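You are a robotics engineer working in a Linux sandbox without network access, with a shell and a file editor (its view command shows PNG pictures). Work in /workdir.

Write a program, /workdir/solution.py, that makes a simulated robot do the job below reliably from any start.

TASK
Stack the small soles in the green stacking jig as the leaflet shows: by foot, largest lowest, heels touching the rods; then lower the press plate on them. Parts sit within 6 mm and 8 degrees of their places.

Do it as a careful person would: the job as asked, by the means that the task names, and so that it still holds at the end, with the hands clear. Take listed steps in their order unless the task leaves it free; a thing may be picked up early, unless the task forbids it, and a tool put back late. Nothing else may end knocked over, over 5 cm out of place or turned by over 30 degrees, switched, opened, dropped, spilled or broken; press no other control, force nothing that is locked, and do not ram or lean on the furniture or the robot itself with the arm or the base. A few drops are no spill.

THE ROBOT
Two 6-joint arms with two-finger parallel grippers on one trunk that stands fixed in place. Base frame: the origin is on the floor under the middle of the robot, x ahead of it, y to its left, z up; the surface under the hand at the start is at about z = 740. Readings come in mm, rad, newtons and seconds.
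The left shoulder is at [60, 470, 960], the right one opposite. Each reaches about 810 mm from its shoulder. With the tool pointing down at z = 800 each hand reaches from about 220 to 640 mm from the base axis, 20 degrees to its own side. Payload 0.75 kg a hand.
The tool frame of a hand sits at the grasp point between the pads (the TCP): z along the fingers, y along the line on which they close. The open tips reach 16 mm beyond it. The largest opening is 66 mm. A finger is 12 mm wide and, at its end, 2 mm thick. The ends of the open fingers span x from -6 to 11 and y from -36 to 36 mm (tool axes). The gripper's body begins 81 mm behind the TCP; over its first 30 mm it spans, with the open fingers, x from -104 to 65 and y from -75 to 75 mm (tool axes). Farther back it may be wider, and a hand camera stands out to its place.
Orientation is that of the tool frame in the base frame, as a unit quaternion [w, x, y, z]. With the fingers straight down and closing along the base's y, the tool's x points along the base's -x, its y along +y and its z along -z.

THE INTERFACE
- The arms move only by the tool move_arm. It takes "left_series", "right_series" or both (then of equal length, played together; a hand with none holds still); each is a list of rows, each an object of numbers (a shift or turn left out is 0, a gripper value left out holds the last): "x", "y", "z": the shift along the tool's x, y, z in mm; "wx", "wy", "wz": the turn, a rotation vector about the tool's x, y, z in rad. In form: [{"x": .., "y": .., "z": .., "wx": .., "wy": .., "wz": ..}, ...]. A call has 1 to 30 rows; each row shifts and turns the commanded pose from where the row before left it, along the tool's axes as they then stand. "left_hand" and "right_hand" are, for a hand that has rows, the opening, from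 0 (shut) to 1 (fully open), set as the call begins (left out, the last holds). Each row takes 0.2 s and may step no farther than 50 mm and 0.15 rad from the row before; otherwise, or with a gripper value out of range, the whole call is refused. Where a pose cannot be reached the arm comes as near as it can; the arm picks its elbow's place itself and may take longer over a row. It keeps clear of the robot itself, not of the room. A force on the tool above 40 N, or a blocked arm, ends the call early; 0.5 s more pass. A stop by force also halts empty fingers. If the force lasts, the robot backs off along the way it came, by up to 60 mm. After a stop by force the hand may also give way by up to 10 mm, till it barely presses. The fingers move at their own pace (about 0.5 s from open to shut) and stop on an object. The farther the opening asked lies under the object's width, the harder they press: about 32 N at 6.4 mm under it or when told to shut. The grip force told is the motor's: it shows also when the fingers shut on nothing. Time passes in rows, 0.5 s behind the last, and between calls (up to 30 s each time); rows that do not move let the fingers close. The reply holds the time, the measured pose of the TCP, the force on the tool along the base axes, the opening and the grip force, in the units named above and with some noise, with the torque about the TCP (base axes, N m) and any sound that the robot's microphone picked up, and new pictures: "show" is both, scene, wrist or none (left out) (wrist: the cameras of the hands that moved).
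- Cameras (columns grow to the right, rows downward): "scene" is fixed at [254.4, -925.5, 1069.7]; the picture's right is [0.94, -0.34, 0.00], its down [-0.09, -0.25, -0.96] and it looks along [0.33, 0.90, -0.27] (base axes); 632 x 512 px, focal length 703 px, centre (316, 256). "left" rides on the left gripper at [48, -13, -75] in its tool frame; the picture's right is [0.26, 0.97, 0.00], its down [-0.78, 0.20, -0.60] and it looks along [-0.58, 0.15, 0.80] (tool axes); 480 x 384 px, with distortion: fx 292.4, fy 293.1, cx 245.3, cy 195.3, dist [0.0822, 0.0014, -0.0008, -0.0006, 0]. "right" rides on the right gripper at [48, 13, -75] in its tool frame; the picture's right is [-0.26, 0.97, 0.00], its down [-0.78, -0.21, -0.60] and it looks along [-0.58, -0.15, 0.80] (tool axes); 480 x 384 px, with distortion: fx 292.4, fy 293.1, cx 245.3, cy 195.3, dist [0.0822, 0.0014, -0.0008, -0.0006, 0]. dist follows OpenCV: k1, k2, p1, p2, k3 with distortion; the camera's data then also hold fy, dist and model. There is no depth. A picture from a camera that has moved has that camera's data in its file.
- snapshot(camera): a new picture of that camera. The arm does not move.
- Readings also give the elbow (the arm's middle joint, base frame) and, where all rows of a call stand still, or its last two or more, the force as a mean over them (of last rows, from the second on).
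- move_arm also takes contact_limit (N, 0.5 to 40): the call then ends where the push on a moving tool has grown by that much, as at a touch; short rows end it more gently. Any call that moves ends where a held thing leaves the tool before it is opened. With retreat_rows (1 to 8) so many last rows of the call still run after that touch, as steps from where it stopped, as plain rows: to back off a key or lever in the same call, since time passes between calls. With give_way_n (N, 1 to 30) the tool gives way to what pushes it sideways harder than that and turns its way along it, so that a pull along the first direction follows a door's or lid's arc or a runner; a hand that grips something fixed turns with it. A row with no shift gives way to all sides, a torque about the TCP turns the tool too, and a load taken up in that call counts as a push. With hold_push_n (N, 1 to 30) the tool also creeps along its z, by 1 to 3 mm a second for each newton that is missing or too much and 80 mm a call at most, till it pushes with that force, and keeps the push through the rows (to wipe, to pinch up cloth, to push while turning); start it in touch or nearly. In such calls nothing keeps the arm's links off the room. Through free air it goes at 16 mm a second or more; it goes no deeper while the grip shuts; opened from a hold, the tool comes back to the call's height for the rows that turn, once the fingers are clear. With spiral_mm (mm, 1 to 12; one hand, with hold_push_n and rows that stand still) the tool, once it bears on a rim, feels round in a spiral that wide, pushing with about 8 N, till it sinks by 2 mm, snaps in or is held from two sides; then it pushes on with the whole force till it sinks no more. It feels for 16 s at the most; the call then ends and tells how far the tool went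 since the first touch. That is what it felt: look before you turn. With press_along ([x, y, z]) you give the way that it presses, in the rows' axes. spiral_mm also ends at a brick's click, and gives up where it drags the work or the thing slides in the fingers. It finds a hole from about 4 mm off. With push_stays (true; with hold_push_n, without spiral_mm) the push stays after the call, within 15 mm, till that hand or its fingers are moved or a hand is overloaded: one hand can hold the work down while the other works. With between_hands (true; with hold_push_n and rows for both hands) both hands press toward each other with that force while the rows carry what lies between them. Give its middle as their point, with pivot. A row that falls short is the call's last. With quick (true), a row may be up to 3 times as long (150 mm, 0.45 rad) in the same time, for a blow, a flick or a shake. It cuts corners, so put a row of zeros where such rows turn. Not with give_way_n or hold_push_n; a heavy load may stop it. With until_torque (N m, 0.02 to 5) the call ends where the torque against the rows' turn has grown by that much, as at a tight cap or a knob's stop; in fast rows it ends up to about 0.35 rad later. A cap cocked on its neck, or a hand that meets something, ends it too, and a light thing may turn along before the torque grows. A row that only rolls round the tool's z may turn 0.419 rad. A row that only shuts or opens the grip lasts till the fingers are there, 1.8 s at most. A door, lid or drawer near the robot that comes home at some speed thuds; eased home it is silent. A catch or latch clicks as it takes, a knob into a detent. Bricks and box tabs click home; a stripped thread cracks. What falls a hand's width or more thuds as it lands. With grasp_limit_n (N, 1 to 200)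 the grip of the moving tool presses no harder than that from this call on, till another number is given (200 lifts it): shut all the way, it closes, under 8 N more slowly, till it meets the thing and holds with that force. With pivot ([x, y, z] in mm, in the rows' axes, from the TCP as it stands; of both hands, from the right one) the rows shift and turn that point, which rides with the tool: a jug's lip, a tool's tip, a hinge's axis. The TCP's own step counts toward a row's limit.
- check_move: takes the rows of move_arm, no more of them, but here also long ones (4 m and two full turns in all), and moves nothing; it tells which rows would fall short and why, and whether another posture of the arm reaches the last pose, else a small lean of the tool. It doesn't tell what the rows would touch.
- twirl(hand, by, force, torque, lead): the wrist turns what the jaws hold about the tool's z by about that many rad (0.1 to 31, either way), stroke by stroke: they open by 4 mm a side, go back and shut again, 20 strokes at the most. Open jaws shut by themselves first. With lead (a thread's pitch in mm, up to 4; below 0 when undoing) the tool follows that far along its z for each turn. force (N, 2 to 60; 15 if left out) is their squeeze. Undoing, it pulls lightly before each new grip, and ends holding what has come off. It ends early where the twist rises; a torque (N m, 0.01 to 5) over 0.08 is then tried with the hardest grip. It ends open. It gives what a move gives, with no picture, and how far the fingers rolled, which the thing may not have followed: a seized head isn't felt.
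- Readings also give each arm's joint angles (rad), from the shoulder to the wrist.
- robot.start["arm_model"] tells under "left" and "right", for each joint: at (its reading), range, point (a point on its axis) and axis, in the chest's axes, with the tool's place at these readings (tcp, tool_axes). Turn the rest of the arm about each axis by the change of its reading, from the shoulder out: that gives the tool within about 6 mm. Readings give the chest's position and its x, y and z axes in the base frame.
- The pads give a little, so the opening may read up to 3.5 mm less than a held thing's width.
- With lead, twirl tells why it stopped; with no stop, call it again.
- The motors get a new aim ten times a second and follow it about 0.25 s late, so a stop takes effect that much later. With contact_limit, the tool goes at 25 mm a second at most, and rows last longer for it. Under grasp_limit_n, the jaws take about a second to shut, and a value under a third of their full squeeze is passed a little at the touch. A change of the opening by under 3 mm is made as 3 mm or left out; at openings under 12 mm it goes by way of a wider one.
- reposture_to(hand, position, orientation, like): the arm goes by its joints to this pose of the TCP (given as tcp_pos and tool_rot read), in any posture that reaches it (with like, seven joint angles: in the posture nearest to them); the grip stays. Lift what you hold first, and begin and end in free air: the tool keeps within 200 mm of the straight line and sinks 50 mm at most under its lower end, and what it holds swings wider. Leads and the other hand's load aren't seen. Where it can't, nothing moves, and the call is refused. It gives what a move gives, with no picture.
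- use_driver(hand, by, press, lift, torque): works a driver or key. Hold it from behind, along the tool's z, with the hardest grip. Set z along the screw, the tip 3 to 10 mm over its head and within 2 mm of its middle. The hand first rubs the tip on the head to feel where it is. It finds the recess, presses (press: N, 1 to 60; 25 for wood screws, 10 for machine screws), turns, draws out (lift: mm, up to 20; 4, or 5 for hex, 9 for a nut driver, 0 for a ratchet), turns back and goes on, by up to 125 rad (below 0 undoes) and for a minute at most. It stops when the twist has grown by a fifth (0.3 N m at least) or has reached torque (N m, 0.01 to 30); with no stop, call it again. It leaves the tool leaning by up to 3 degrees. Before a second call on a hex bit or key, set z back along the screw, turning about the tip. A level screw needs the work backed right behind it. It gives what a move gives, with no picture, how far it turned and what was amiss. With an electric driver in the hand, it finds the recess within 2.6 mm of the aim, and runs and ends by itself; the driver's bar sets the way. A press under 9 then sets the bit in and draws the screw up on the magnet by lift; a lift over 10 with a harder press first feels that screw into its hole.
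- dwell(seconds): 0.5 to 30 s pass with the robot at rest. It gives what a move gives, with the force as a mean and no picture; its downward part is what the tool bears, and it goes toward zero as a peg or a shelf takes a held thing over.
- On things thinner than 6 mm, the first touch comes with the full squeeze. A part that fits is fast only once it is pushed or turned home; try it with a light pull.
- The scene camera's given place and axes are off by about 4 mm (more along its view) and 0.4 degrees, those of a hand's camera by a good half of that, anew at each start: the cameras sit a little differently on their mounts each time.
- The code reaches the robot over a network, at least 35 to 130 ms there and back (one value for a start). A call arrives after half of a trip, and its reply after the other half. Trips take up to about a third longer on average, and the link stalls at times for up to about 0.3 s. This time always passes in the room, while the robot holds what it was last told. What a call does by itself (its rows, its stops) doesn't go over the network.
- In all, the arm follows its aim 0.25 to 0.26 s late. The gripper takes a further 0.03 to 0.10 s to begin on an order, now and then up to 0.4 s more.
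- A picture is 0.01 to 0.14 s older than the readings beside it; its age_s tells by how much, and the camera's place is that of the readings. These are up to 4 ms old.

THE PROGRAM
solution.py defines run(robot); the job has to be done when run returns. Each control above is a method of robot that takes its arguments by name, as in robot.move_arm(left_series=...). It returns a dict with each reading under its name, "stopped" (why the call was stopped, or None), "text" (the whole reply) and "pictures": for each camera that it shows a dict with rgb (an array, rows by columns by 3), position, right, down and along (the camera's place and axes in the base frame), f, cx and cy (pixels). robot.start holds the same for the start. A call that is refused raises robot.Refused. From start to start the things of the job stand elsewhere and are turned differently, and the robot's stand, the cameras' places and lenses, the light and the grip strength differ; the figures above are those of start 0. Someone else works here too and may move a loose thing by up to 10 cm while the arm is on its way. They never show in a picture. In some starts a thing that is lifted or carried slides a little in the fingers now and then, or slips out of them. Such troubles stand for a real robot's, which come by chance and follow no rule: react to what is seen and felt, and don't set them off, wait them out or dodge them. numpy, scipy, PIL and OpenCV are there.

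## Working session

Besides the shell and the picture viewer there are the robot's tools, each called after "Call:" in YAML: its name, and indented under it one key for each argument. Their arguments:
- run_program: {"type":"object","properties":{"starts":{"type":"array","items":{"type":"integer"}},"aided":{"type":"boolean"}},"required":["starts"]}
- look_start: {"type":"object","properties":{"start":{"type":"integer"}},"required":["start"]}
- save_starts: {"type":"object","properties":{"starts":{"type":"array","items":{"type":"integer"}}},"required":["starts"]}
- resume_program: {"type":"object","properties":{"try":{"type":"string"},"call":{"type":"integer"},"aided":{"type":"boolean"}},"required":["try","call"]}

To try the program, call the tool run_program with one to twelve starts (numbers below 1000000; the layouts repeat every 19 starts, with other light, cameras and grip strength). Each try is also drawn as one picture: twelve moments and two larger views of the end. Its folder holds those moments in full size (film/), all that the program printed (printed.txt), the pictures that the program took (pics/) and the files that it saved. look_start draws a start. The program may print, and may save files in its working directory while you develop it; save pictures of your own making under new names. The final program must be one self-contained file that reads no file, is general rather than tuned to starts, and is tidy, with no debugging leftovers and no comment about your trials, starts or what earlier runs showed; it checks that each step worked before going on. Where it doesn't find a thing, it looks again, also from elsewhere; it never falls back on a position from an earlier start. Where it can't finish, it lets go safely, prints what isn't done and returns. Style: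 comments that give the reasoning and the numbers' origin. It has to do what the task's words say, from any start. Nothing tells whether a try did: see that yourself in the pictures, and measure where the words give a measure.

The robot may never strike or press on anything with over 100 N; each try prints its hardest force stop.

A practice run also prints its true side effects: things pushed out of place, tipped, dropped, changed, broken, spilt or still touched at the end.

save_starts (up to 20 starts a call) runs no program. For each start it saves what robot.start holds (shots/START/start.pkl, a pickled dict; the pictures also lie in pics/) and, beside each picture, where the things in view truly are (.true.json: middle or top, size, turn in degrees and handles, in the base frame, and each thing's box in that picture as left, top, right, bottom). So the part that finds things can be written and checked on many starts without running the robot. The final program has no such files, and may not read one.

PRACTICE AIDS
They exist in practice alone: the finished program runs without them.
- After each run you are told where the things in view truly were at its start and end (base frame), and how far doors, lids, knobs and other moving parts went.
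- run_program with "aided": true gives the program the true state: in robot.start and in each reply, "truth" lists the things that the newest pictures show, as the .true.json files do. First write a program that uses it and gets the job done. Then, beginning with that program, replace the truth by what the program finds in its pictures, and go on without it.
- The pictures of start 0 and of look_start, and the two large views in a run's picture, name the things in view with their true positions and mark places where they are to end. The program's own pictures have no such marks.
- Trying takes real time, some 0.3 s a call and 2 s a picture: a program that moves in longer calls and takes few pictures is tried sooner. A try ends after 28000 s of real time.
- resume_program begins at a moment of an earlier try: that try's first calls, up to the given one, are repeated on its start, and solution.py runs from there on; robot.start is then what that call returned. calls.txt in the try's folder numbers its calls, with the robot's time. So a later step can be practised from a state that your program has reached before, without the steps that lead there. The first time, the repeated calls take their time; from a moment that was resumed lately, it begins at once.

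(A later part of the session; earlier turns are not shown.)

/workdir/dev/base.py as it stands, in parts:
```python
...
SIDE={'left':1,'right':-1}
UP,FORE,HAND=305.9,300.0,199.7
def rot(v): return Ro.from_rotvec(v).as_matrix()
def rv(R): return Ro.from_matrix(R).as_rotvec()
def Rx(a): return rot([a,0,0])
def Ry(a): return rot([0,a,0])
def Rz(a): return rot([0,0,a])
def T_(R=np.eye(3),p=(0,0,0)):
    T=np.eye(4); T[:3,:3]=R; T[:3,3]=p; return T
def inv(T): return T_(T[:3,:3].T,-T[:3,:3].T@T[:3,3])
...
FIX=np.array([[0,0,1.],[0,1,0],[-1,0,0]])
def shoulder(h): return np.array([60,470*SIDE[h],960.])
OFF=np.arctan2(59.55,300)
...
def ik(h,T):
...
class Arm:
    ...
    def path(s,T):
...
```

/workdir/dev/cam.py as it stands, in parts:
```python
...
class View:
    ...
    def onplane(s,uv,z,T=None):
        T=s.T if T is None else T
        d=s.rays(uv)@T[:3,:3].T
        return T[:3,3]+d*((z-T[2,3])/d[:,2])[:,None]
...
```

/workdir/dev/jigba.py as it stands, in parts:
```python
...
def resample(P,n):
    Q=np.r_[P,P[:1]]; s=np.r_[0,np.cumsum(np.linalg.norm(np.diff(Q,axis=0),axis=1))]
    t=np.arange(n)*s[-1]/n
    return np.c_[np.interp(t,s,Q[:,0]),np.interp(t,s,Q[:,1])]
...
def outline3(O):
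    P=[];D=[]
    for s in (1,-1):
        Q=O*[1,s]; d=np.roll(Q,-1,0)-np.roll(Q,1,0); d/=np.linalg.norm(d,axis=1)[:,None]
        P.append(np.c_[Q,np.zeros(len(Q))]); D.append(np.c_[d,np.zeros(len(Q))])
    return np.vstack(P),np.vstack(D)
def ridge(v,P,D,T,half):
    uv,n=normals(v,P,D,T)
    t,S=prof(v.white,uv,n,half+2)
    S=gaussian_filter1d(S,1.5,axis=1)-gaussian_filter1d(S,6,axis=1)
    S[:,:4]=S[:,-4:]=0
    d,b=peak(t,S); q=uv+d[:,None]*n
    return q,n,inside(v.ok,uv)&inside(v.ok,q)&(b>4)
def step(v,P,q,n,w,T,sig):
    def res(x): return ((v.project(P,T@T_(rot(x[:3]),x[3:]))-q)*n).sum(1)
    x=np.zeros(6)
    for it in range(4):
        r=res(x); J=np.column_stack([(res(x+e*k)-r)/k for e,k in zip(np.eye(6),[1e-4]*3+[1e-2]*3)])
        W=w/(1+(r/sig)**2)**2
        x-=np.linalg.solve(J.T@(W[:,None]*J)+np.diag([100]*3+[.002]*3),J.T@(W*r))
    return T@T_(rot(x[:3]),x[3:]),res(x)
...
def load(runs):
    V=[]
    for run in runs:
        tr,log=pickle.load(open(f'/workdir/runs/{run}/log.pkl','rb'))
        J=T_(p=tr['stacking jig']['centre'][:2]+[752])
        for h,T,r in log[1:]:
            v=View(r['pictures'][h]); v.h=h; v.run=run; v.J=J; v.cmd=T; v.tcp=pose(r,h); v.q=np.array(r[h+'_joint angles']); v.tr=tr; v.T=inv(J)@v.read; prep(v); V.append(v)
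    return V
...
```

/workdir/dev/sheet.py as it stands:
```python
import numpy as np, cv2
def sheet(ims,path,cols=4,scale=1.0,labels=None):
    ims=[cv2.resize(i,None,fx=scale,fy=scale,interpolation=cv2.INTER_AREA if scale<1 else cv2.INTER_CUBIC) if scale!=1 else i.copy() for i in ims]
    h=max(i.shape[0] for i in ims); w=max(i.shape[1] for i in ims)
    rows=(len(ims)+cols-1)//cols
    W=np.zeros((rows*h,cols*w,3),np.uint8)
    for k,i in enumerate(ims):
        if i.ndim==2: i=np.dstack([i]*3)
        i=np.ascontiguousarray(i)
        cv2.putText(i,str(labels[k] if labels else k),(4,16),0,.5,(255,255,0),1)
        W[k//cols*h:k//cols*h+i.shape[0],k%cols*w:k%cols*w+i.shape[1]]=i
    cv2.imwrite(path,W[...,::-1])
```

```bash
cd /workdir
cat > dev/armfit2.py <<'E'
from base import *
from scipy.optimize import least_squares
np.set_printoptions(precision=2,suppress=True,linewidth=190)
data=pickle.load(open('/workdir/dev/armdata.pkl','rb'))
I=[0,1,3,4,5,6]
for d in data:
    d['qq']=ik(d['h'],d['tcp'])[0]; d['M']=inv(d['tcp'])@d['cam']
N=dict(off=6,cam=5,baser=2,basep=3,gain=6,len=3,tw=4,sc=1,lat=2)
def model(d,p,parts):
    P={n:np.zeros(k) for n,k in N.items()}; k=0
    for n in parts: P[n]=p[k:k+N[n]]; k+=N[n]
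    q=d['qq'].copy(); q[I]+=np.radians(P['off']+P['gain']*(q[I]-[.8,.4,1.4,0,1,0]))
    h=d['h']; s=-SIDE[h]; q1,q2,_,q4,q5,q6,q7=q; tw=np.radians(P['tw'])
    A=rot(np.radians(np.r_[P['baser'],0]))@Rz(s*q1)@Rx(tw[0]); B=A@Ry(q2)@Rx(tw[1])@Ry(q4-np.pi/2); C=B@Rx(s*q5)@Rz(tw[2])@Ry(q6)@Rz(tw[3])@Rx(s*q7)
    L=P['len']
    p=shoulder(h)+P['basep']+A@Ry(q2+OFF)@[0,P['lat'][0],UP+L[0]]+B@[FORE+L[1],0,0]+C@[HAND+L[2],0,0]+A@[P['lat'][1],0,0]
    T=T_(C@FIX,p)@T_(rot(np.radians(np.r_[P['cam'][:2],0])),P['cam'][2:])@d['M']
    J=np.array([490,20,752.]) if d['run'].endswith('7') else np.array([440,120,752.])
    T[:3,3]=J+(T[:3,3]-J)*(1+P['sc'][0]/100)
    return T
b=['off','cam','basep']
for parts in (b+['sc'],b+['baser'],b+['gain'],b+['len'],b+['tw'],b+['baser','sc'],b+['baser','len'],b+['baser','sc','gain']):
    print(parts)
    for run in sorted({d['run'] for d in data}):
        for h in SIDE:
            D=[d for d in data if d['run']==run and d['h']==h]
            def res(p):
                r=[]
                for d in D:
                    E=inv(d['true'])@model(d,p,parts); r.append(np.r_[E[:3,3],np.degrees(rv(E[:3,:3]))*3])
                return np.r_[np.ravel(r),p*.05]
            s=least_squares(res,np.zeros(sum(N[n] for n in parts))); r=s.fun[:len(D)*6].reshape(-1,6)
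            print('  ',h[0],'%.2f mm %.3f deg'%(r[:,:3].std(),r[:,3:].std()/3),s.x)
E
cd dev; python3 armfit2.py
```

```text
['off', 'cam', 'basep', 'sc']
   l 0.24 mm 0.040 deg [ 0.56  0.01  0.1  -1.77 -0.04  0.37  0.15 -0.11 -0.78 -2.8   0.43  0.28 -1.46 -1.6   0.24]
   r 0.39 mm 0.044 deg [ 0.29 -0.17 -0.13 -0.37 -2.57  3.15 -0.1  -0.11 -0.58  0.12 -0.59 -8.17 -0.88 -3.2   0.25]
   l 0.56 mm 0.050 deg [ 0.48  0.15  0.24 -2.02 -0.47  2.81 -0.08  0.02 -1.93  0.9   4.16 -1.26 -2.78 -1.3   0.52]
   r 0.57 mm 0.047 deg [ 1.02  0.5  -0.39 -4.06 -1.21 -0.96 -0.21 -0.04  0.98  1.37 -2.15 -7.86  4.73 -3.03 -0.26]
['off', 'cam', 'basep', 'baser']
   l 0.23 mm 0.037 deg [ 0.58 -0.05  0.04 -1.68 -0.03  0.36  0.16 -0.12 -0.52 -2.93 -0.31  0.38 -0.99 -1.62  0.14  0.01]
   r 0.23 mm 0.033 deg [  0.16  -0.24  -0.18  -0.63  -2.57   3.03  -0.05  -0.11  -0.08  -0.13  -1.59 -10.04   0.21  -3.21   0.08   0.34]
   l 0.24 mm 0.048 deg [ 0.62  0.31  0.3  -1.61 -0.49  2.9  -0.02  0.03 -1.27  0.28  2.64  0.7  -1.17 -1.42  0.17 -0.48]
   r 0.23 mm 0.032 deg [ 1.2   0.34 -0.36 -3.66 -1.18 -0.79 -0.27 -0.08  0.25  1.8  -1.19 -5.33  2.84 -2.96 -0.4  -0.28]
['off', 'cam', 'basep', 'gain']
   l 0.23 mm 0.039 deg [ 0.57  0.04  0.02 -1.78  0.01  0.38  0.15 -0.11 -0.53 -2.88  0.2   0.11 -1.23 -1.38 -0.01  0.09  0.05 -0.06 -0.09  0.01]
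   r 0.39 mm 0.044 deg [ 0.25 -0.22 -0.13 -0.37 -2.5   3.15 -0.09 -0.12 -0.52  0.13 -0.09 -8.48 -1.27 -2.41  0.16  0.13  0.11 -0.07 -0.02  0.02]
   l 0.54 mm 0.052 deg [ 0.48  0.27  0.02 -2.02 -0.37  2.81 -0.09  0.02 -1.38  0.71  3.12 -1.81 -2.16 -0.94 -0.01  0.32  0.3   0.09  0.09  0.  ]
   r 0.54 mm 0.054 deg [ 1.06  0.53 -0.42 -4.06 -1.23 -0.97 -0.22 -0.02  1.16  1.51 -3.43 -7.29  5.01 -4.75 -0.35 -0.07 -0.14 -0.02 -0.11 -0.04]
['off', 'cam', 'basep', 'len']
   l 0.24 mm 0.040 deg [ 0.57  0.01  0.09 -1.78 -0.03  0.38  0.15 -0.11 -0.66 -2.85  0.33 -0.49 -0.72 -1.41  0.85  0.48  0.33]
   r 0.39 mm 0.044 deg [ 0.29 -0.17 -0.14 -0.37 -2.56  3.15 -0.1  -0.11 -0.4   0.17 -0.27 -8.91 -2.05 -2.94  0.73  0.51 -0.27]
   l 0.56 mm 0.050 deg [ 0.48  0.14  0.23 -2.02 -0.46  2.81 -0.08  0.02 -1.68  0.84  2.38 -3.43 -0.51 -0.42  1.65  1.46  2.38]
   r 0.56 mm 0.048 deg [ 1.04  0.48 -0.42 -4.06 -1.16 -0.95 -0.21 -0.04  0.97  1.4  -1.52 -5.97  6.52 -4.73 -0.48 -1.64 -1.52]
['off', 'cam', 'basep', 'tw']
   l 0.23 mm 0.036 deg [ 0.54  0.05  0.04 -1.63 -0.03  0.37  0.15 -0.11 -0.52 -2.89 -0.31  0.42 -0.96 -1.68  0.2   0.   -0.05 -0.05]
   r 0.37 mm 0.045 deg [ 0.38 -0.15 -0.13 -0.62 -2.59  3.12 -0.09 -0.11 -0.23  0.17 -1.39 -8.46 -0.75 -3.04  0.29  0.11 -0.04 -0.11]
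   l 0.50 mm 0.047 deg [ 0.34  0.21  0.16 -1.64 -0.47  2.76 -0.08  0.03 -1.12  0.7   1.99 -0.91 -2.29 -1.87  0.58  0.01 -0.08 -0.19]
   r 0.53 mm 0.037 deg [ 0.91  0.51 -0.42 -3.76 -1.22 -0.83 -0.23 -0.04  0.57  1.39 -1.57 -7.24  4.26 -3.26 -0.47 -0.09  0.16  0.18]
['off', 'cam', 'basep', 'baser', 'sc']
   l 0.22 mm 0.037 deg [ 0.59 -0.05  0.09 -1.68 -0.05  0.37  0.16 -0.12 -0.81 -2.85  0.33  0.53 -1.1  -1.58  0.12 -0.01  0.23]
   r 0.22 mm 0.033 deg [  0.16  -0.27  -0.18  -0.63  -2.55   3.03  -0.05  -0.11  -0.42  -0.25  -0.88 -10.03   0.25  -3.38   0.07   0.34   0.23]
   l 0.22 mm 0.046 deg [ 0.65  0.31  0.33 -1.62 -0.5   2.93 -0.02  0.03 -1.77  0.4   3.69  0.9  -1.13 -1.48  0.14 -0.49  0.37]
   r 0.22 mm 0.032 deg [ 1.21  0.32 -0.36 -3.66 -1.18 -0.79 -0.27 -0.08  0.1   1.74 -0.88 -5.29  2.85 -3.01 -0.4  -0.28  0.1 ]
['off', 'cam', 'basep', 'baser', 'len']
   l 0.21 mm 0.037 deg [ 0.59 -0.05  0.07 -1.68 -0.04  0.37  0.16 -0.12 -0.69 -2.91  0.27 -0.14 -0.41 -1.51  0.13 -0.01  0.87  0.37  0.27]
   r 0.22 mm 0.033 deg [  0.16  -0.27  -0.19  -0.63  -2.54   3.03  -0.05  -0.11  -0.25  -0.2   -0.43 -10.66  -0.74  -3.2    0.06   0.34   0.64   0.41  -0.43]
   l 0.22 mm 0.046 deg [ 0.65  0.32  0.33 -1.62 -0.51  2.93 -0.02  0.03 -1.61  0.36  2.11 -0.72  0.56 -0.5   0.14 -0.5   1.03  1.21  2.11]
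   r 0.21 mm 0.033 deg [ 1.22  0.32 -0.38 -3.66 -1.14 -0.78 -0.27 -0.08  0.26  1.81 -0.62 -5.1   2.84 -3.76 -0.39 -0.29  0.53 -0.42 -0.62]
['off', 'cam', 'basep', 'baser', 'sc', 'gain']
   l 0.21 mm 0.037 deg [ 0.57 -0.1   0.33 -1.69 -0.1   0.36  0.16 -0.1  -0.97 -2.78  0.41  1.1  -1.77 -2.5   0.05 -0.08  0.58 -0.12 -0.15 -0.24 -0.08 -0.2  -0.  ]
   r 0.22 mm 0.033 deg [  0.15  -0.29  -0.21  -0.62  -2.53   3.03  -0.04  -0.12  -0.38  -0.23  -0.88 -10.16   0.04  -3.09   0.03   0.36   0.11   0.06   0.08   0.09   0.02   0.07  -0.  ]
   l 0.21 mm 0.045 deg [ 0.65  0.36  0.49 -1.6  -0.58  2.94 -0.    0.05 -2.1   0.51  4.16  1.4  -1.6  -2.08  0.07 -0.6   0.8  -0.09 -0.26 -0.26 -0.08 -0.11  0.01]
   r 0.22 mm 0.033 deg [ 1.22  0.2  -0.36 -3.66 -1.16 -0.79 -0.27 -0.09  0.19  1.78 -1.38 -5.04  2.98 -3.68 -0.47 -0.22  0.11 -0.03  0.01 -0.03  0.1  -0.03 -0.01]
```

```bash
cd /workdir
cat > /tmp/lag.py <<'E'
import sys; sys.path.insert(0,'/workdir/dev')
from base import *
np.set_printoptions(precision=1,suppress=True,linewidth=190)
data=pickle.load(open('/workdir/dev/armdata.pkl','rb'))
I=[0,1,3,4,5,6]
for h in SIDE:
    D=[d for d in data if d['h']==h]
    M=np.mean([inv(d['tcp'])@d['cam'] for d in D],0); print(h,np.array2string(M,precision=4))
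D=[d for d in data if d['run'].endswith('7') and d['h']=='right']
prev=None
for d in D:
    qc,dist=ik(d['h'],d['cmd']); q=ik(d['h'],d['tcp'])[0]
    if prev is not None: print(round(dist),np.sign(qc-prev)[I].astype(int),1000*(qc-q)[I])
    prev=qc
E
python3 /tmp/lag.py
```

```text
left [[  0.2552  -0.776   -0.5768  47.7539]
 [  0.9669   0.2049   0.152  -12.5463]
 [  0.0003  -0.5965   0.8026 -75.0038]
 [  0.       0.       0.       1.    ]]
right [[ -0.2569  -0.7754  -0.5769  47.8399]
 [  0.9664  -0.2061  -0.1534  12.499 ]
 [  0.      -0.5969   0.8023 -75.5931]
 [  0.       0.       0.       1.    ]]
342 [-1 -1  1  1  1 -1] [-4.6 -2.6  1.4  5.3  1.9 -5.7]
534 [ 1  1 -1 -1  1  1] [ 0.1  3.5 -9.9  7.5  2.2  2.7]
594 [-1  1 -1  1  1 -1] [ 0.9  3.7 -2.1 -0.   0.8  2.9]
477 [ 1 -1  1 -1 -1  1] [  0.4 -22.6   7.4   3.7 -11.3   0.6]
531 [ 1  1 -1 -1  1  1] [ -2.3   4.  -13.    7.8   5.8  -4.7]
565 [-1  1 -1  1  1  1] [-2.8 -0.5  3.5 11.5 -7.8 -2.7]
520 [-1 -1  1  1 -1 -1] [ -5.8  11.8 -14.2   5.7   4.3  -5. ]
585 [ 1  1 -1 -1  1  1] [-6.1  3.8 -1.6  6.5 -3.8 -5.8]
582 [-1  1  1  1 -1  1] [ -2.5  -6.8  16.6  11.3 -21.7  -4.5]
583 [ 1 -1 -1 -1  1 -1] [ -2.4 -38.4  17.5   6.8 -14.1  -9.3]
474 [-1 -1  1 -1 -1 -1] [-6.   6.2 -3.6  4.8 -9.1 -5.3]
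524 [-1  1 -1  1  1 -1] [  0.7  12.5 -18.5   2.5   3.8  -0.7]
549 [ 1  1 -1  1  1  1] [ -0.3  11.1 -14.4   2.3   2.7   5.3]
580 [ 1  1 -1  1  1 -1] [  0.2  -3.2   8.5   3.5 -10.8  -7.8]
591 [ 1 -1 -1 -1 -1 -1] [ -1.  -13.7   6.7   3.  -12.4  -7.1]
522 [-1 -1  1  1 -1  1] [ -6.4 -24.   14.3   4.9 -14.6   0.4]
563 [ 1  1 -1 -1  1 -1] [-0.   2.7 -2.8 -0.  -2.6 -6. ]
566 [ 1  1 -1  1 -1  1] [ -1.7   2.9   2.6  12.1 -14.1  -2. ]
555 [-1 -1  1  1 -1 -1] [ -1.5 -32.5  12.6   6.6  -6.2  -6. ]
558 [ 1 -1 -1 -1  1  1] [ -1.3 -22.9  -1.3  -1.6   1.1   6.2]
456 [ 1 -1  1 -1 -1  1] [ -1.4 -12.7  -5.5   7.7  -1.1  -5.6]
```

```bash
cd /workdir; mkdir -p src; python3 - <<'E'
import pickle, numpy as np
import sys; sys.path.insert(0,'dev')
from jigba import resample
O,_=pickle.load(open('dev/jig2.pkl','rb')); O=O/1.0023
print(O.min(0),O.max(0))
# Fourier description
P=resample(O,256)
i=np.argmin(P[:,0]); P=np.roll(P,-i,0)
area=np.sum(P[:,0]*np.roll(P[:,1],-1)-P[:,1]*np.roll(P[:,0],-1)); print('area',area/2)
if area<0: P=np.roll(P[::-1],1,0)
from scipy.interpolate import CubicSpline
from scipy.spatial import cKDTree
for n in (16,20,24,32):
    K=resample(P,n); cs=CubicSpline(np.arange(n+1),np.r_[K,K[:1]],bc_type='periodic'); Q=cs(np.linspace(0,n,20000))
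    print(n,cKDTree(Q).query(P)[0].max())
print(np.round(resample(P,28)-[0,53.75],1).tolist())
E
```

```text
[-87.3767637   18.58602575] [87.49241239 88.91594075]
area -9884.970680149168
16 3.9603557097063846
20 3.1794652804874843
24 2.597697121115886
32 4.052922420557715
[[-87.4, 0.3], [-82.5, -13.2], [-73.6, -22.6], [-59.4, -27.0], [-44.4, -27.9], [-29.4, -28.4], [-14.4, -28.9], [0.4, -31.2], [15.3, -33.5], [30.2, -35.1], [45.2, -35.0], [60.0, -32.7], [74.1, -27.7], [84.6, -17.3], [87.4, -2.8], [82.4, 11.2], [72.7, 22.5], [59.6, 29.8], [45.2, 33.8], [30.3, 35.2], [15.3, 34.3], [0.4, 32.5], [-14.5, 30.7], [-29.5, 29.5], [-44.4, 28.4], [-59.4, 27.5], [-73.7, 23.0], [-82.2, 13.5]]
```

```bash
cd /workdir/dev; cat > jigba3.py <<'E'
from jigba import *
from scipy.interpolate import CubicSpline
from scipy.spatial import cKDTree
V=load(['004_start12','004_start7'])
O,Ts=pickle.load(open('jig2.pkl','rb')); O=O/1.0023
for v,T in zip(V,Ts): v.T=T.copy(); v.T[:3,3]/=1.0023
rods=np.array([[-81.9,34.8],[-81.9,72.7]])
def spl(K,n=200):
    return resample(CubicSpline(np.arange(len(K)+1),np.r_[K,K[:1]],bc_type='periodic')(np.linspace(0,len(K),2000,endpoint=False)),n)
K=np.array([[-87.4,0],[-84.5,-13],[-74,-23.5],[-59,-27],[-38,-28],[-15,-29],[8,-32.5],[35,-35.2],[60,-32.7],[76,-26.5],[85,-16.5],[87.4,-2.8],[82.4,11.2],[72.7,22.5],[57,30.6],[33,35.2],[8,33.4],[-15,30.7],[-38,29],[-59,27.5],[-74,23.5],[-84.5,13]])+[0,53.75]
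for it in range(4):
    O=spl(K); P,D=outline3(O); X=[]
    far=np.linalg.norm(np.abs(P[:,None,:2])-np.abs(rods),axis=2).min(1)>6.5
    for v in V:
        q,n,ok=ridge(v,P,D,v.T,2); ok&=far
        v.T,r=step(v,P[ok],q[ok],n[ok],np.ones(ok.sum()),v.T,.5)
        x=v.onplane(q,0)[:,:2]; x[:,1]=abs(x[:,1]); x[~ok]=np.nan; X.append(x.reshape(2,-1,2))
    X=np.nanmedian(np.vstack(X),0); X=X[~np.isnan(X[:,0])]
    from scipy.optimize import least_squares
    def res(k):
        Q=spl(k.reshape(-1,2),1500); d=np.roll(Q,-1,0)-np.roll(Q,1,0); d/=np.linalg.norm(d,axis=1)[:,None]; i=cKDTree(Q).query(X)[1]
        e=X-Q[i]; return np.r_[e[:,0]*d[i,1]-e[:,1]*d[i,0],(k-K.ravel())*.05]
    s=least_squares(res,K.ravel(),diff_step=1e-3,max_nfev=10); K=s.x.reshape(-1,2); print(abs(s.fun[:len(X)]).max())
print(np.round(K-[0,53.75],1).tolist()); O=spl(K); print(O.min(0),O.max(0))
pickle.dump((O,[v.T for v in V]),open('jig3.pkl','wb'))
E
python3 jigba3.py 2>&1 | grep -v Warn
```

```text
  X=np.nanmedian(np.vstack(X),0); X=X[~np.isnan(X[:,0])]
0.11058937793475226
0.09447680507186246
0.08619273555010654
0.09134923469464995
[[-87.7, -1.0], [-81.5, -16.6], [-70.8, -24.0], [-58.0, -27.1], [-32.9, -28.3], [-15.4, -28.9], [6.9, -32.2], [34.8, -35.2], [59.4, -32.8], [76.8, -26.0], [85.7, -14.9], [87.1, -1.7], [83.0, 10.0], [72.9, 22.2], [56.9, 30.8], [33.0, 35.1], [5.5, 33.2], [-12.6, 30.9], [-43.4, 28.6], [-60.7, 27.4], [-72.9, 23.6], [-83.1, 15.0]]
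[-87.659714    18.50727148] [87.34099166 88.93745962]
```

```bash
cd /workdir
cat > src/a_core.py <<'E'
import cv2
import numpy as np
from scipy.interpolate import CubicSpline
from scipy.ndimage import gaussian_filter1d
from scipy.optimize import least_squares

# ---------------------------------------------------------------- poses

DEG = np.pi / 180
X, Y, Z = np.eye(3)


def rot(vector):
    return cv2.Rodrigues(np.asarray(vector, float))[0]


def rotvec(matrix):
    return cv2.Rodrigues(np.ascontiguousarray(matrix[:3, :3]))[0].ravel()


def pose(rotation=np.eye(3), position=(0, 0, 0)):
    result = np.eye(4)
    result[:3, :3], result[:3, 3] = rotation, position
    return result


def inv(p):
    return pose(p[:3, :3].T, -p[:3, :3].T @ p[:3, 3])


def twist(six):
    """Pose from a rotation vector and a shift."""
    return pose(rot(six[:3]), six[3:])


def untwist(p):
    return np.r_[rotvec(p), p[:3, 3]]


def apply(p, points):
    return points @ p[:3, :3].T + p[:3, 3]


def shifted(p, by):
    return pose(p[:3, :3], p[:3, 3] + by)


def flat_pose(x, y, z, yaw):
    return pose(rot(yaw * Z), (x, y, z))


def yaw_of(p):
    return np.arctan2(p[1, 0], p[0, 0])


def tilt_of(p):
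    return np.arccos(np.clip(p[2, 2], -1, 1))


def wrap(angle):
    return (angle + np.pi) % (2 * np.pi) - np.pi


def unit(vectors):
    return vectors / (np.linalg.norm(vectors, axis=-1, keepdims=True) + 1e-9)


def nearest_rotation(matrix):
    u, _, vt = np.linalg.svd(matrix)
    return u @ vt


class Loop:
    """A closed, smooth, anticlockwise curve through knots, sampled evenly."""

    def __init__(self, knots, count):
        knots = np.array(knots + knots[:1], float)
        spline = CubicSpline(np.arange(len(knots)), knots, bc_type="periodic")
        fine = np.linspace(0, len(knots) - 1, 1000)
        length = np.r_[0, np.cumsum(np.linalg.norm(np.diff(spline(fine), axis=0), axis=1))]
        at = np.interp(np.arange(count) * length[-1] / count, length, fine)
        self.points = np.c_[spline(at), np.zeros(count)]
        self.outward = np.cross(unit(np.c_[spline(at, 1), np.zeros(count)]), Z)


# ---------------------------------------------------------------- pictures


class View:
    """One picture with its lens. `pose` is the camera's pose in the jig's frame."""

    def __init__(self, picture):
        self.rgb = np.asarray(picture["rgb"])
        self.image = self.rgb.astype(np.float32)
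        self.focal = np.array([picture["f"], picture.get("fy", picture["f"])])
        self.centre = np.array([picture["cx"], picture["cy"]])
        self.dist = np.array(picture.get("dist", np.zeros(5)), float)
        axes = np.column_stack([picture["right"], picture["down"], picture["along"]])
        self.read = pose(nearest_rotation(axes), picture["position"])
        self.pose = self.read
        self.usable = np.zeros(self.rgb.shape[:2], bool)
        self.usable[3:-3, 3:-3] = True

    def project(self, points):
        local = (points - self.pose[:3, 3]) @ self.pose[:3, :3]
        depth = np.maximum(local[..., 2], 1e-3)
        x, y = np.clip(local[..., 0] / depth, -9, 9), np.clip(local[..., 1] / depth, -9, 9)
        k1, k2, p1, p2, k3 = self.dist
        r = x * x + y * y
        gain = 1 + r * (k1 + r * (k2 + r * k3))
        bent = np.stack([x * gain + 2 * p1 * x * y + p2 * (r + 2 * x * x),
                         y * gain + 2 * p2 * x * y + p1 * (r + 2 * y * y)], -1)
        return bent * self.focal + self.centre

    def on_plane(self, pixels, height):
        """Where the pixels' rays meet the level plane at that height."""
        matrix = np.r_[np.c_[np.diag(self.focal), self.centre], [Z]]
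        plain = cv2.undistortPoints(np.reshape(pixels, (-1, 1, 2)).astype(float), matrix, self.dist)[:, 0]
        rays = np.c_[plain, np.ones(len(plain))] @ self.pose[:3, :3].T
        return self.pose[:3, 3] + rays * ((height - self.pose[2, 3]) / np.minimum(rays[:, 2], -1e-3))[:, None]

    def sample(self, image, pixels):
        pixels = np.clip(pixels, -1e4, 1e4).astype(np.float32)
        return cv2.remap(image, pixels[..., 0], pixels[..., 1], cv2.INTER_LINEAR)

    def sees(self, pixels):
        rows, columns = self.usable.shape
        at = np.clip(np.round(pixels), 0, (columns - 1, rows - 1)).astype(int)
        return self.usable[at[..., 1], at[..., 0]]

    def from_above(self, image, corner, size, step):
        """`image` redrawn on the level plane through `corner`; columns run along x, rows along y."""
        x, y = np.meshgrid(np.arange(0, size[0], step), np.arange(0, size[1], step))
        return self.sample(image, self.project(np.stack([x, y, 0 * x], -1) + corner))

    def across(self, points, tangents, reach, image):
        """Profiles of `image` across a curve, in half pixels: pixels, normals, offsets, values."""
        pixels = self.project(points)
        along = unit(self.project(points + 0.5 * tangents) - pixels)
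        normals = np.c_[along[:, 1], -along[:, 0]]
        offsets = np.arange(-reach, reach + 0.01, 0.5)
        return pixels, normals, offsets, self.sample(image, pixels[:, None] + offsets[:, None] * normals[:, None])


def peaks(offsets, scores, width):
    """Sub-pixel place and height of the best score within `width` of the middle, for each row."""
    best = np.where(np.abs(offsets) <= width, scores, -np.inf).argmax(1)
    rows = np.arange(len(scores))
    before, top, after = scores[rows, best - 1], scores[rows, best], scores[rows, best + 1]
    shift = np.clip((before - after) / (2 * np.minimum(before - 2 * top + after, -1e-6)), -1, 1)
    return offsets[best] + 0.5 * shift, np.where((top >= before) & (top >= after), top, 0)


class Fit:
    """The pose at which a model's edges lie best on those in some views.

    `match(view, pose, width)` gives model points, the pixels found for them within `width`,
    the edges' normals and weights (0 where nothing was found). `spread` is the prior's sigma
    (3 turns, 3 shifts) in the frame `pivot`, which is the model's own unless given.
    """

    def __init__(self, match, views, start, spread, widths, pivot=None):
        pivot = start if pivot is None else pivot
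        rest = inv(pivot) @ start
        prior = np.diag(1 / np.square(spread))
        nudges = np.diag([1e-4] * 3 + [1e-2] * 3)
        six = np.zeros(6)
        for width in widths:
            found = [match(view, pivot @ twist(six) @ rest, width) for view in views]
            weights = np.concatenate([f[3] for f in found])

            def misses(at):
                placed = pivot @ twist(at) @ rest
                return np.concatenate([((view.project(apply(placed, points)) - pixels) * normals).sum(1)
                                       for view, (points, pixels, normals, _) in zip(views, found)])

            for _ in range(3):
                miss = misses(six)
                slopes = np.column_stack([(misses(six + n) - miss) / n.sum() for n in nudges])
                robust = weights / (1 + (miss / (0.35 * width)) ** 2) ** 2
                self.information = slopes.T @ (robust[:, None] * slopes)
                six -= np.linalg.solve(self.information + prior, slopes.T @ (robust * miss) + prior @ six)
        self.pose = pivot @ twist(six) @ rest
        self.miss = misses(six)
        self.hits = (weights > 0) & (np.abs(self.miss) < 1)
        self.count = int(self.hits.sum())
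        self.share = self.count / max(len(weights), 1)
        self.sigma = np.sqrt(np.diag(np.linalg.inv(self.information + prior)))
E
cat > src/c_arm.py <<'E'


# ---------------------------------------------------------------- arms

# Link lengths and shoulder places from robot.start["arm_model"].
UPPER_ARM, FOREARM, HAND = 305.9, 300.0, 199.7
ELBOW_OFFSET = 0.196          # the elbow's reading when the arm is straight
WRIST_TO_TOOL = np.array([[0.0, 0, 1], [0, 1, 0], [-1, 0, 0]])
DOWN = np.diag([-1.0, 1, -1])  # fingers down, camera on the -x side, looking toward +x
ROW_KEYS = ("x", "y", "z", "wx", "wy", "wz")
# Sigmas of what the calibration finds: the base's turn and shift, the offsets of joints 2 to 6,
# and the camera's tilt and shift on its mount (the task gives 2 to 6 degrees and about 2 mm).
ERROR_SPREAD = np.array([0.6 * DEG, 0.6 * DEG, 6 * DEG, 30, 30, 5] + [0.7 * DEG] * 2 + [3 * DEG] * 3
                        + [0.25 * DEG] * 2 + [2.0] * 3)


class Arm:
    """One arm. Poses are true ones in the jig's frame unless they are called read or command."""

    def __init__(self, robot, side):
        self.robot, self.side = robot, side
        self.sign = 1 if side == "left" else -1
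        self.shoulder = np.array([60.0, 470 * self.sign, 960])
        self.reply = robot.start
        self.command = self.read()
        model = robot.start["arm_model"][side]
        at_start = pose(nearest_rotation(np.transpose(model["tool_axes"])), self.command[:3, 3])
        self.mount = inv(at_start) @ View(robot.start["pictures"][side]).read
        self.base = np.eye(4)
        self.errors = np.zeros(len(ERROR_SPREAD))
        self.sightings = []

    # -- kinematics, in the base frame and with the right arm's signs for both

    def forward(self, q):
        turret = rot(q[0] * Z)
        forearm = turret @ rot((q[1] + q[2] - np.pi / 2) * Y)
        hand = forearm @ rot(q[3] * X) @ rot(q[4] * Y) @ rot(q[5] * X)
        upper = turret @ rot((q[1] + ELBOW_OFFSET) * Y)
        return pose(hand @ WRIST_TO_TOOL,
                    self.shoulder + UPPER_ARM * upper[:, 2] + FOREARM * forearm[:, 0] + HAND * hand[:, 0])

    def inverse(self, tool):
        """Joint angles (elbow up) and the wrist's distance from the shoulder."""
        wrist = tool[:3, 3] - HAND * tool[:3, 2] - self.shoulder
        stretch = np.linalg.norm(wrist)
        bend = np.arccos(np.clip((stretch ** 2 - UPPER_ARM ** 2 - FOREARM ** 2) / (2 * UPPER_ARM * FOREARM), -1, 1))
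        lift = np.arcsin(wrist[2] / stretch) + np.arctan2(FOREARM * np.sin(bend), UPPER_ARM + FOREARM * np.cos(bend))
        heading = np.arctan2(wrist[1], wrist[0])
        m = (rot(heading * Z) @ rot((bend - lift) * Y)).T @ tool[:3, :3] @ WRIST_TO_TOOL.T
        return np.array([heading, np.pi / 2 - lift - ELBOW_OFFSET, bend + ELBOW_OFFSET, np.arctan2(m[1, 0], -m[2, 0]),
                         np.arccos(np.clip(m[0, 0], -1, 1)), np.arctan2(m[0, 1], m[0, 2])]), stretch

    # -- calibration

    def base_pose(self, errors):
        about = pose(position=self.shoulder)
        return self.base @ about @ twist(errors[:6]) @ inv(about)

    def true_pose(self, q, errors):
        return self.base_pose(errors) @ self.forward(q + np.r_[0, errors[6:11]])

    def camera_mount(self, errors=None):
        errors = self.errors if errors is None else errors
        return twist(np.r_[errors[11:13], 0, errors[13:]]) @ self.mount

    def joints_for(self, tool):
        """The readings at which the tool truly is at this pose, and the wrist's distance."""
        q, stretch = self.inverse(inv(self.base_pose(self.errors)) @ tool)
        q -= np.r_[0, self.errors[6:11]]
        bend = max(q[2] - ELBOW_OFFSET, 0)
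        return q, max(stretch, np.sqrt(UPPER_ARM ** 2 + FOREARM ** 2 + 2 * UPPER_ARM * FOREARM * np.cos(bend)))

    def locate(self, view):
        view.pose = self.true_pose(view.joints, self.errors) @ self.camera_mount()

    def calibrate(self, view, camera, information):
        """Adds one measured camera pose and refits the arm's errors to all of them."""
        # The model itself is good to about 0.3 mm and 0.05 degrees; no view may count for more.
        floor = np.diag([0.05 * DEG] * 3 + [0.3] * 3) ** 2
        covariance = np.linalg.inv(information + np.diag([1.0] * 3 + [1e-6] * 3)) + floor
        self.sightings.append((view.joints, inv(camera), np.linalg.cholesky(np.linalg.inv(covariance)).T))

        def misses(scaled):
            errors = scaled * ERROR_SPREAD
            mount = self.camera_mount(errors)
            return np.concatenate([scaled] + [weight @ untwist(seen @ self.true_pose(q, errors) @ mount)
                                              for q, seen, weight in self.sightings])

        best = least_squares(misses, self.errors / ERROR_SPREAD, loss="soft_l1", f_scale=2, max_nfev=8)
        self.errors = best.x * ERROR_SPREAD
        self.locate(view)

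    # -- readings

    def read(self):
        w, *xyz = self.reply[self.side + "_tool_rot"]
        turn = 2 * np.arctan2(np.linalg.norm(xyz), w) * unit(np.array(xyz))
        return pose(rot(turn), self.reply[self.side + "_tcp_pos"])

    def tool(self):
        return self.true_pose(self.inverse(self.read())[0], self.errors)

    def opening(self):
        return self.reply[self.side + "_opening"]

    def view_of(self, picture):
        view = View(picture)
        view.joints = self.inverse(view.read @ inv(self.mount))[0]
        view.arm, view.opening = self, self.opening()
        self.locate(view)
        return view

    def look(self):
        return self.view_of(self.robot.snapshot(camera=self.side)["pictures"][self.side])

    # -- motion

    def steps(self, start, end, pace):
        """Read poses from start to end. The wrist, whose reach is a ball, keeps to a straight line
        over the table and the TCP's height changes evenly; the joints choose the way round."""
        (qa, _), (qb, _) = self.inverse(start), self.inverse(end)
        wrists = [p[:3, 3] - HAND * p[:3, 2] for p in (start, end)]
        count = max(1, int(np.linalg.norm(end[:3, 3] - start[:3, 3]) / pace))
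        while True:
            poses = [start]
            for t in np.arange(1, count) / count:
                rotation = self.forward(qa + t * (qb - qa))[:3, :3]
                position = (1 - t) * wrists[0] + t * wrists[1] + HAND * rotation[:, 2]
                position[2] = (1 - t) * start[2, 3] + t * end[2, 3]
                poses.append(pose(rotation, position))
            poses.append(end)
            rows = np.array([untwist(inv(a) @ b) for a, b in zip(poses, poses[1:])])
            excess = max(np.linalg.norm(rows[:, :3], axis=1).max() / 0.14,
                         np.linalg.norm(rows[:, 3:], axis=1).max() / pace)
            if excess <= 1:
                return poses[1:]
            count = max(count + 1, int(count * excess))

    def play(self, commands, **options):
        """Plays commanded poses, one a row. Gives the reason if the robot stopped early."""
        for first in range(0, len(commands), 30):
            part = [self.command] + commands[first:first + 30]
            rows = [dict(zip(ROW_KEYS, map(float, np.roll(untwist(inv(a) @ b), 3)))) for a, b in zip(part, part[1:])]
            self.reply = self.robot.move_arm(**{self.side + "_series": rows}, **options)
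            self.command = self.read() if self.reply["stopped"] else part[-1]
            if self.reply["stopped"]:
                return self.reply["stopped"]
        return None

    def go(self, *targets, pace=35, **options):
        commands = [self.command]
        for target in targets:
            commands += self.steps(commands[-1], self.forward(self.joints_for(target)[0]), pace)
        return self.play(commands[1:] + commands[-1:], **options)

    def grip(self, opening, **options):
        return self.play([self.command] * 3, **{self.side + "_hand": float(np.clip(opening / 66, 0, 1))}, **options)
E
cat > src/b_jig.py <<'E'


# ---------------------------------------------------------------- the jig

# The jig's frame: origin in the middle of its top face, x from heels to toes, y to the left.
# Sizes of the jig, the soles and the plate were measured from hand-camera pictures.
JIG_HEIGHT = 754.0            # of the top face above the floor: the 740 mm table and a 14 mm base
TABLE = -14.0
JIG_HALF = np.array([105.0, 115.0])
STACK_Y = 53.8
ROD_RADIUS, ROD_TOP = 4.0, 98.0
RODS = np.array([[-81.9, y, 0] for y in (72.7, 34.8, -34.8, -72.7)])
# The white line printed round the left stack's place, from the heel on.
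PRINTED = Loop([(-87.7, -1.0), (-81.5, -16.6), (-70.8, -24.0), (-58.0, -27.1), (-32.9, -28.3), (-15.4, -28.9),
                (6.9, -32.2), (34.8, -35.2), (59.4, -32.8), (76.8, -26.0), (85.7, -14.9), (87.1, -1.7),
                (83.0, 10.0), (72.9, 22.2), (56.9, 30.8), (33.0, 35.1), (5.5, 33.2), (-12.6, 30.9),
                (-43.4, 28.6), (-60.7, 27.4), (-72.9, 23.6), (-83.1, 15.0)], 120)
MIRROR = np.array([1.0, -1, 1])
LINE_POINTS = np.r_[PRINTED.points + STACK_Y * Y, (PRINTED.points + STACK_Y * Y) * MIRROR]
LINE_TANGENTS = np.cross(Z, np.r_[PRINTED.outward, PRINTED.outward * MIRROR])


def whiteness(view):
    """Green has little red and blue, so the lesser of the two shows the white print best."""
    return np.minimum(view.image[..., 0], view.image[..., 2])


def match_lines(view, jig, width):
    pixels, normals, offsets, values = view.across(apply(jig, LINE_POINTS), LINE_TANGENTS @ jig[:3, :3].T,
                                                   width + 3, whiteness(view))
    ridge = gaussian_filter1d(values, 1.8, axis=1) - gaussian_filter1d(values, 6, axis=1)
    offset, height = peaks(offsets, ridge, width)
    found = pixels + offset[:, None] * normals
    seen = view.sees(pixels) & view.sees(found)
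    return LINE_POINTS[seen], found[seen], normals[seen], 4.0 * (height[seen] > 3)


def spot_jig(view, level, middle, span, yaws):
    """Rough pose of the jig: where the printed lines best cover thin white lines on green."""
    step = 2.0
    white, image = whiteness(view), cv2.blur(view.image, (9, 9))
    green = image[..., 1] > 1.2 * np.maximum(image[..., 0], image[..., 2])
    ridge = cv2.GaussianBlur(white, (0, 0), 0.8) - cv2.GaussianBlur(white, (0, 0), 2.5)
    lines = ((ridge > 0.05 * image[..., 1]) & green & view.usable).astype(np.float32)
    corner = np.r_[np.subtract(middle, span) - 130, level]
    plan = view.from_above(cv2.dilate(lines, np.ones((2, 2))), corner, np.multiply(span, 2) + 260, step)
    plan = cv2.GaussianBlur(plan, (0, 0), 1.5) - cv2.GaussianBlur(plan, (0, 0), 6)
    best = (-np.inf, None)
    for yaw in yaws:
        template = np.zeros((130, 130), np.float32)
        cells = np.round(LINE_POINTS @ rot(yaw * Z).T / step + 65).astype(int)
        template[cells[:, 1], cells[:, 0]] = 1
        _, score, _, cell = cv2.minMaxLoc(cv2.matchTemplate(plan, template, cv2.TM_CCORR))
        if score > best[0]:
            best = (score, flat_pose(*(corner[:2] + step * (np.array(cell) + 65)), level, yaw))
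    return best[1]
E
cat > dev/exp_close.py <<'E'

import pickle
def tl(p,yaw=0,pitch=0,roll=0): return pose(rot(yaw*DEG*Z)@DOWN@rot(pitch*DEG*Y)@rot(roll*DEG*X),p)
def darkmask(v):
    dark=(cv2.GaussianBlur(v.rgb.max(2),(0,0),1)<0.42*np.percentile(v.rgb.max(2),80)).astype(np.uint8)
    dark=cv2.morphologyEx(dark,cv2.MORPH_OPEN,np.ones((9,9),np.uint8))
    v.usable&=cv2.dilate(dark,np.ones((9,9),np.uint8))==0
def aim(a,target,dist,yaw,lean,az):
    R=rot(lean*DEG*np.array([np.sin(az),-np.cos(az),0]))@tl([0,0,0],yaw)[:3,:3]
    M=a.camera_mount(); ray=R@M[:3,:3]@unit(np.array([0,-.3,1]))
    return pose(R,target-dist*ray-R@M[:3,3])
def safe(a,T,zmin):
    q,d=a.joints_for(T)
    pts=apply(T,np.array([[x,y,zz] for x in(-104,65) for y in(-75,75) for zz in(-81,-150)]+[[0,0,16]]))
    near=(abs(pts[:,1])<300)
    return d<592 and abs(q[5])<2.9 and .3<q[4]<2.1 and not np.any(near&(pts[:,0]>120+(pts[:,2]+14)*.5)) and pts[:,2].min()>zmin and d>260
def hop(a,T):
    cur=a.tool()
    if abs(a.joints_for(T)[0][5]-a.joints_for(cur)[0][5])>1.0:
        mid=[-150,(cur[1,3]+T[1,3])/2+60*a.sign,220]
        r=a.go(pose(cur[:3,:3],mid),pose(T[:3,:3],mid),T)
    else: r=a.go(T)
    if r: print('STOP',r)
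    a.play([a.command]*2)
def calib(a,rng,n=6):
    k=0
    while k<n:
        T=aim(a,np.r_[rng.uniform(-20,20,2),0],rng.uniform(260,340),rng.uniform(-50,50)+180*(k>=n//2),rng.uniform(0,35),-a.sign*.8+rng.uniform(-1,1))
        if not safe(a,T,130): continue
        hop(a,T); v=a.look(); darkmask(v); k+=1
        J=spot_jig(v,0,(0,0),(50,50),np.arange(-8,9,2)*DEG)
        f=Fit(match_lines,[v],J,[.1]*3+[20]*3,(10,8,6,4,3,2,2),pivot=v.pose)
        cam=inv(f.pose)@v.pose; e=untwist(inv(v.pose)@cam)
        print(a.side,f.count,round(f.share,2),np.round(e[:3]/DEG,2),np.round(e[3:],1))
        if f.share>.6: a.calibrate(v,cam,f.information)
def setup(robot):
    tr={t['name']:t for t in robot.start['truth']}
    j=np.array(tr['stacking jig']['centre'][:2]+[754.])
    A={h:Arm(robot,h) for h in ('left','right')}
    rng=np.random.default_rng(2)
    for a in A.values():
        a.base=pose(position=-j); a.park=tl(np.array([280,420*a.sign,1020])-j); a.go(a.park)
    for a in A.values():
        calib(a,rng); hop(a,a.park)
    return tr,j,A,rng
def keep(v): return dict(rgb=v.rgb,focal=v.focal,centre=v.centre,dist=v.dist,pose=v.pose,side=v.arm.side,opening=v.opening,mount=v.arm.camera_mount())
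E
cat > dev/exp_close_run.py <<'E'
def run(robot):
    tr,j,A,rng=setup(robot); log=[]
    for name,h,n in [('green-dot right sole','left',14),('yellow-dot left sole','left',8),('red-dot right sole','left',6),('blue-dot right sole','left',6),('green-dot left sole','right',6),('press plate','right',16)]:
        a=A[h]; c=np.array(tr[name]['centre'])-j; Ts=[]
        while len(Ts)<n:
            T=aim(a,c+np.r_[rng.uniform(-20,20,2),0],rng.uniform(170,260),rng.uniform(-180,180),rng.uniform(0,40),rng.uniform(-3,3))
            if safe(a,T,60) and (abs(T[1,3])>210 or T[2,3]>130): Ts.append(T)
        for T in sorted(Ts,key=lambda T:a.joints_for(T)[0][5]):
            hop(a,T); log.append((name,keep(a.look())))
        if name in('blue-dot right sole',): hop(a,a.park)
    # one hand looks at the other
    l,r=A['left'],A['right']
    p=np.array([330,-60,930])-j
    for yaw in (0,-45,-90,45,90):
        hop(r,tl(p,yaw))
        T=tl(np.array([300,200,1010])-j,-90,-38)
        hop(l,T); log.append(('hand',dict(keep(l.look()),other=r.tool())))
    for op in (66,55,45,35,20,0):
        for a in (l,r):
            a.grip(op); log.append(('fingers',keep(a.look())))
    pickle.dump((tr,j,log),open('log.pkl','wb'))
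    for a in A.values(): print(np.round(a.errors/ERROR_SPREAD,2))
E
cat src/a_core.py src/b_jig.py src/c_arm.py dev/exp_close.py dev/exp_close_run.py > solution.py; python3 -c "import solution"
```

```text
(no output)
```

Call:
run_program:
  starts: [7]
  aided: true

```text
start 7: the program ran to its end; ended at 378 s after 270 calls; force stops 0; side effects: none; picture: runs/005_start7/film.png
truly, at the start (base frame, mm): red-dot right sole middle [508.0, 401.0, 758.0], turned -87.0 degrees; yellow-dot left sole middle [520.0, 310.0, 758.0], turned -94.0 degrees; green-dot right sole middle [502.0, 223.0, 758.0], turned -92.0 degrees; blue-dot left sole middle [398.0, 320.0, 758.0], turned -4.0 degrees; green-dot left sole middle [506.0, -178.0, 758.0], turned 89.0 degrees; yellow-dot right sole middle [527.0, -296.0, 758.0], turned -81.0 degrees; red-dot left sole middle [522.0, -388.0, 758.0], turned -89.0 degrees; blue-dot right sole middle [330.0, 270.0, 758.0], turned 179.0 degrees; press plate middle [348.0, -329.0, 773.0], turned -76.0 degrees; stacking jig middle [490.0, 20.0, 796.0], turned -90.0 degrees; press plate board middle [457.0, -302.0, 748.0], turned -86.0 degrees; sole board middle [450.0, 310.0, 744.0], turned -90.0 degrees
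truly, at the end (base frame, mm): red-dot right sole middle [508.0, 401.0, 758.0], turned -87.0 degrees; yellow-dot left sole middle [520.0, 310.0, 758.0], turned -94.0 degrees; green-dot right sole middle [502.0, 223.0, 758.0], turned -92.0 degrees; blue-dot left sole middle [398.0, 320.0, 758.0], turned -4.0 degrees; green-dot left sole middle [506.0, -178.0, 758.0], turned 89.0 degrees; yellow-dot right sole middle [527.0, -296.0, 758.0], turned -81.0 degrees; red-dot left sole middle [522.0, -388.0, 758.0], turned -89.0 degrees; blue-dot right sole middle [330.0, 270.0, 758.0], turned 179.0 degrees; press plate middle [348.0, -329.0, 773.0], turned -76.0 degrees; stacking jig middle [490.0, 20.0, 796.0], turned -90.0 degrees; sole board middle [450.0, 310.0, 744.0], turned -90.0 degrees; press plate board middle [457.0, -302.0, 748.0], turned -86.0 degrees; stacking leaflet middle [744.0, 51.0, 873.0], turned -87.0 degrees
left 210 0.91 [-1.12  1.65 -0.28] [-4.9 -2.1  4.8]
left 213 0.97 [0.41 0.3  0.08] [ 1.3 -0.   0.9]
left 199 0.94 [ 0.12 -0.06  0.01] [0.9 1.5 0.7]
left 189 0.94 [-0.07 -0.1  -0.  ] [ 0.2  0.1 -0.1]
left 205 0.94 [ 0.06 -0.05  0.04] [ 0.7  0.3 -0.6]
left 221 0.94 [-0.02 -0.03 -0.01] [ 0.4 -0.3 -0.4]
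right 196 0.95 [-3.63  2.94 -1.09] [  3.  -10.9  -6. ]
right 200 0.95 [-0.96  0.06 -1.39] [-4.4 -8.3  0.2]
right 214 0.94 [ 0.21 -0.09 -0.13] [ 0.7 -0.8 -0.1]
right 215 0.94 [0.06 0.1  0.06] [0.4 0.2 0.1]
right 198 0.99 [-0.12  0.12  0.05] [-0.4 -0.6  0.2]
right 191 0.97 [-0.03  0.12  0.02] [-0.7  0.1 -0.1]
[ 0.06 -0.54 -0.09  0.01 -0.07 -0.04  0.44  0.38  0.57 -0.14 -0.94 -0.16
  0.22 -0.68  0.22  1.04]
[-0.62 -0.2   0.19 -0.19  0.12 -0.12  0.34 -0.39 -1.24 -0.4  -0.29 -0.97
 -0.27  0.1   0.85 -0.48]
```

```bash
cd /workdir; cat > dev/common.py <<'E'
import sys,pickle; sys.path.insert(0,'/workdir/dev')
from sheet import *
import glob
for f in sorted(glob.glob('/workdir/src/[a-y]_*.py')): exec(compile(open(f).read(),f,'exec'))
np.set_printoptions(precision=2,suppress=True,linewidth=170)
def mkview(d):
    P=d['pose']; v=View(dict(rgb=d['rgb'],f=d['focal'][0],fy=d['focal'][1],cx=d['centre'][0],cy=d['centre'][1],dist=d['dist'],right=P[:3,0],down=P[:3,1],along=P[:3,2],position=P[:3,3]))
    v.d=d; v.side=d.get('side'); v.opening=d.get('opening'); v.mount=d.get('mount'); return v
def darkmask(v):
    dark=(cv2.GaussianBlur(v.rgb.max(2),(0,0),1)<0.3*np.percentile(v.rgb.max(2),80)).astype(np.uint8)
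    dark=cv2.morphologyEx(dark,cv2.MORPH_OPEN,np.ones((9,9),np.uint8))
    v.usable&=cv2.dilate(dark,np.ones((9,9),np.uint8))==0
def draw(v,sets,scale=2,crop=None):
    im=cv2.resize(v.rgb,None,fx=scale,fy=scale,interpolation=cv2.INTER_CUBIC)
    for uv,col in sets:
        for p in uv:
            if abs(p).max()<5000: cv2.circle(im,tuple(np.round(((p+.5)*scale-.5)*8).astype(int).tolist()),8,col,-1,cv2.LINE_AA,3)
    return im
E
python3 - <<'E'
exec(open('/workdir/dev/common.py').read())
tr,j,log=pickle.load(open('/workdir/runs/005_start7/log.pkl','rb'))
ims=[d['rgb'] for n,d in log]
sheet([ims[i] for i in (0,3,6,9,13,16,19,24,42,45,48,53)],'/workdir/v/a.png',4,1)
sheet([d['rgb'] for n,d in log if n=='hand']+[d['rgb'] for n,d in log if n=='fingers'][1::4],'/workdir/v/b.png',4,1)
E
```

```text
(no output)
```

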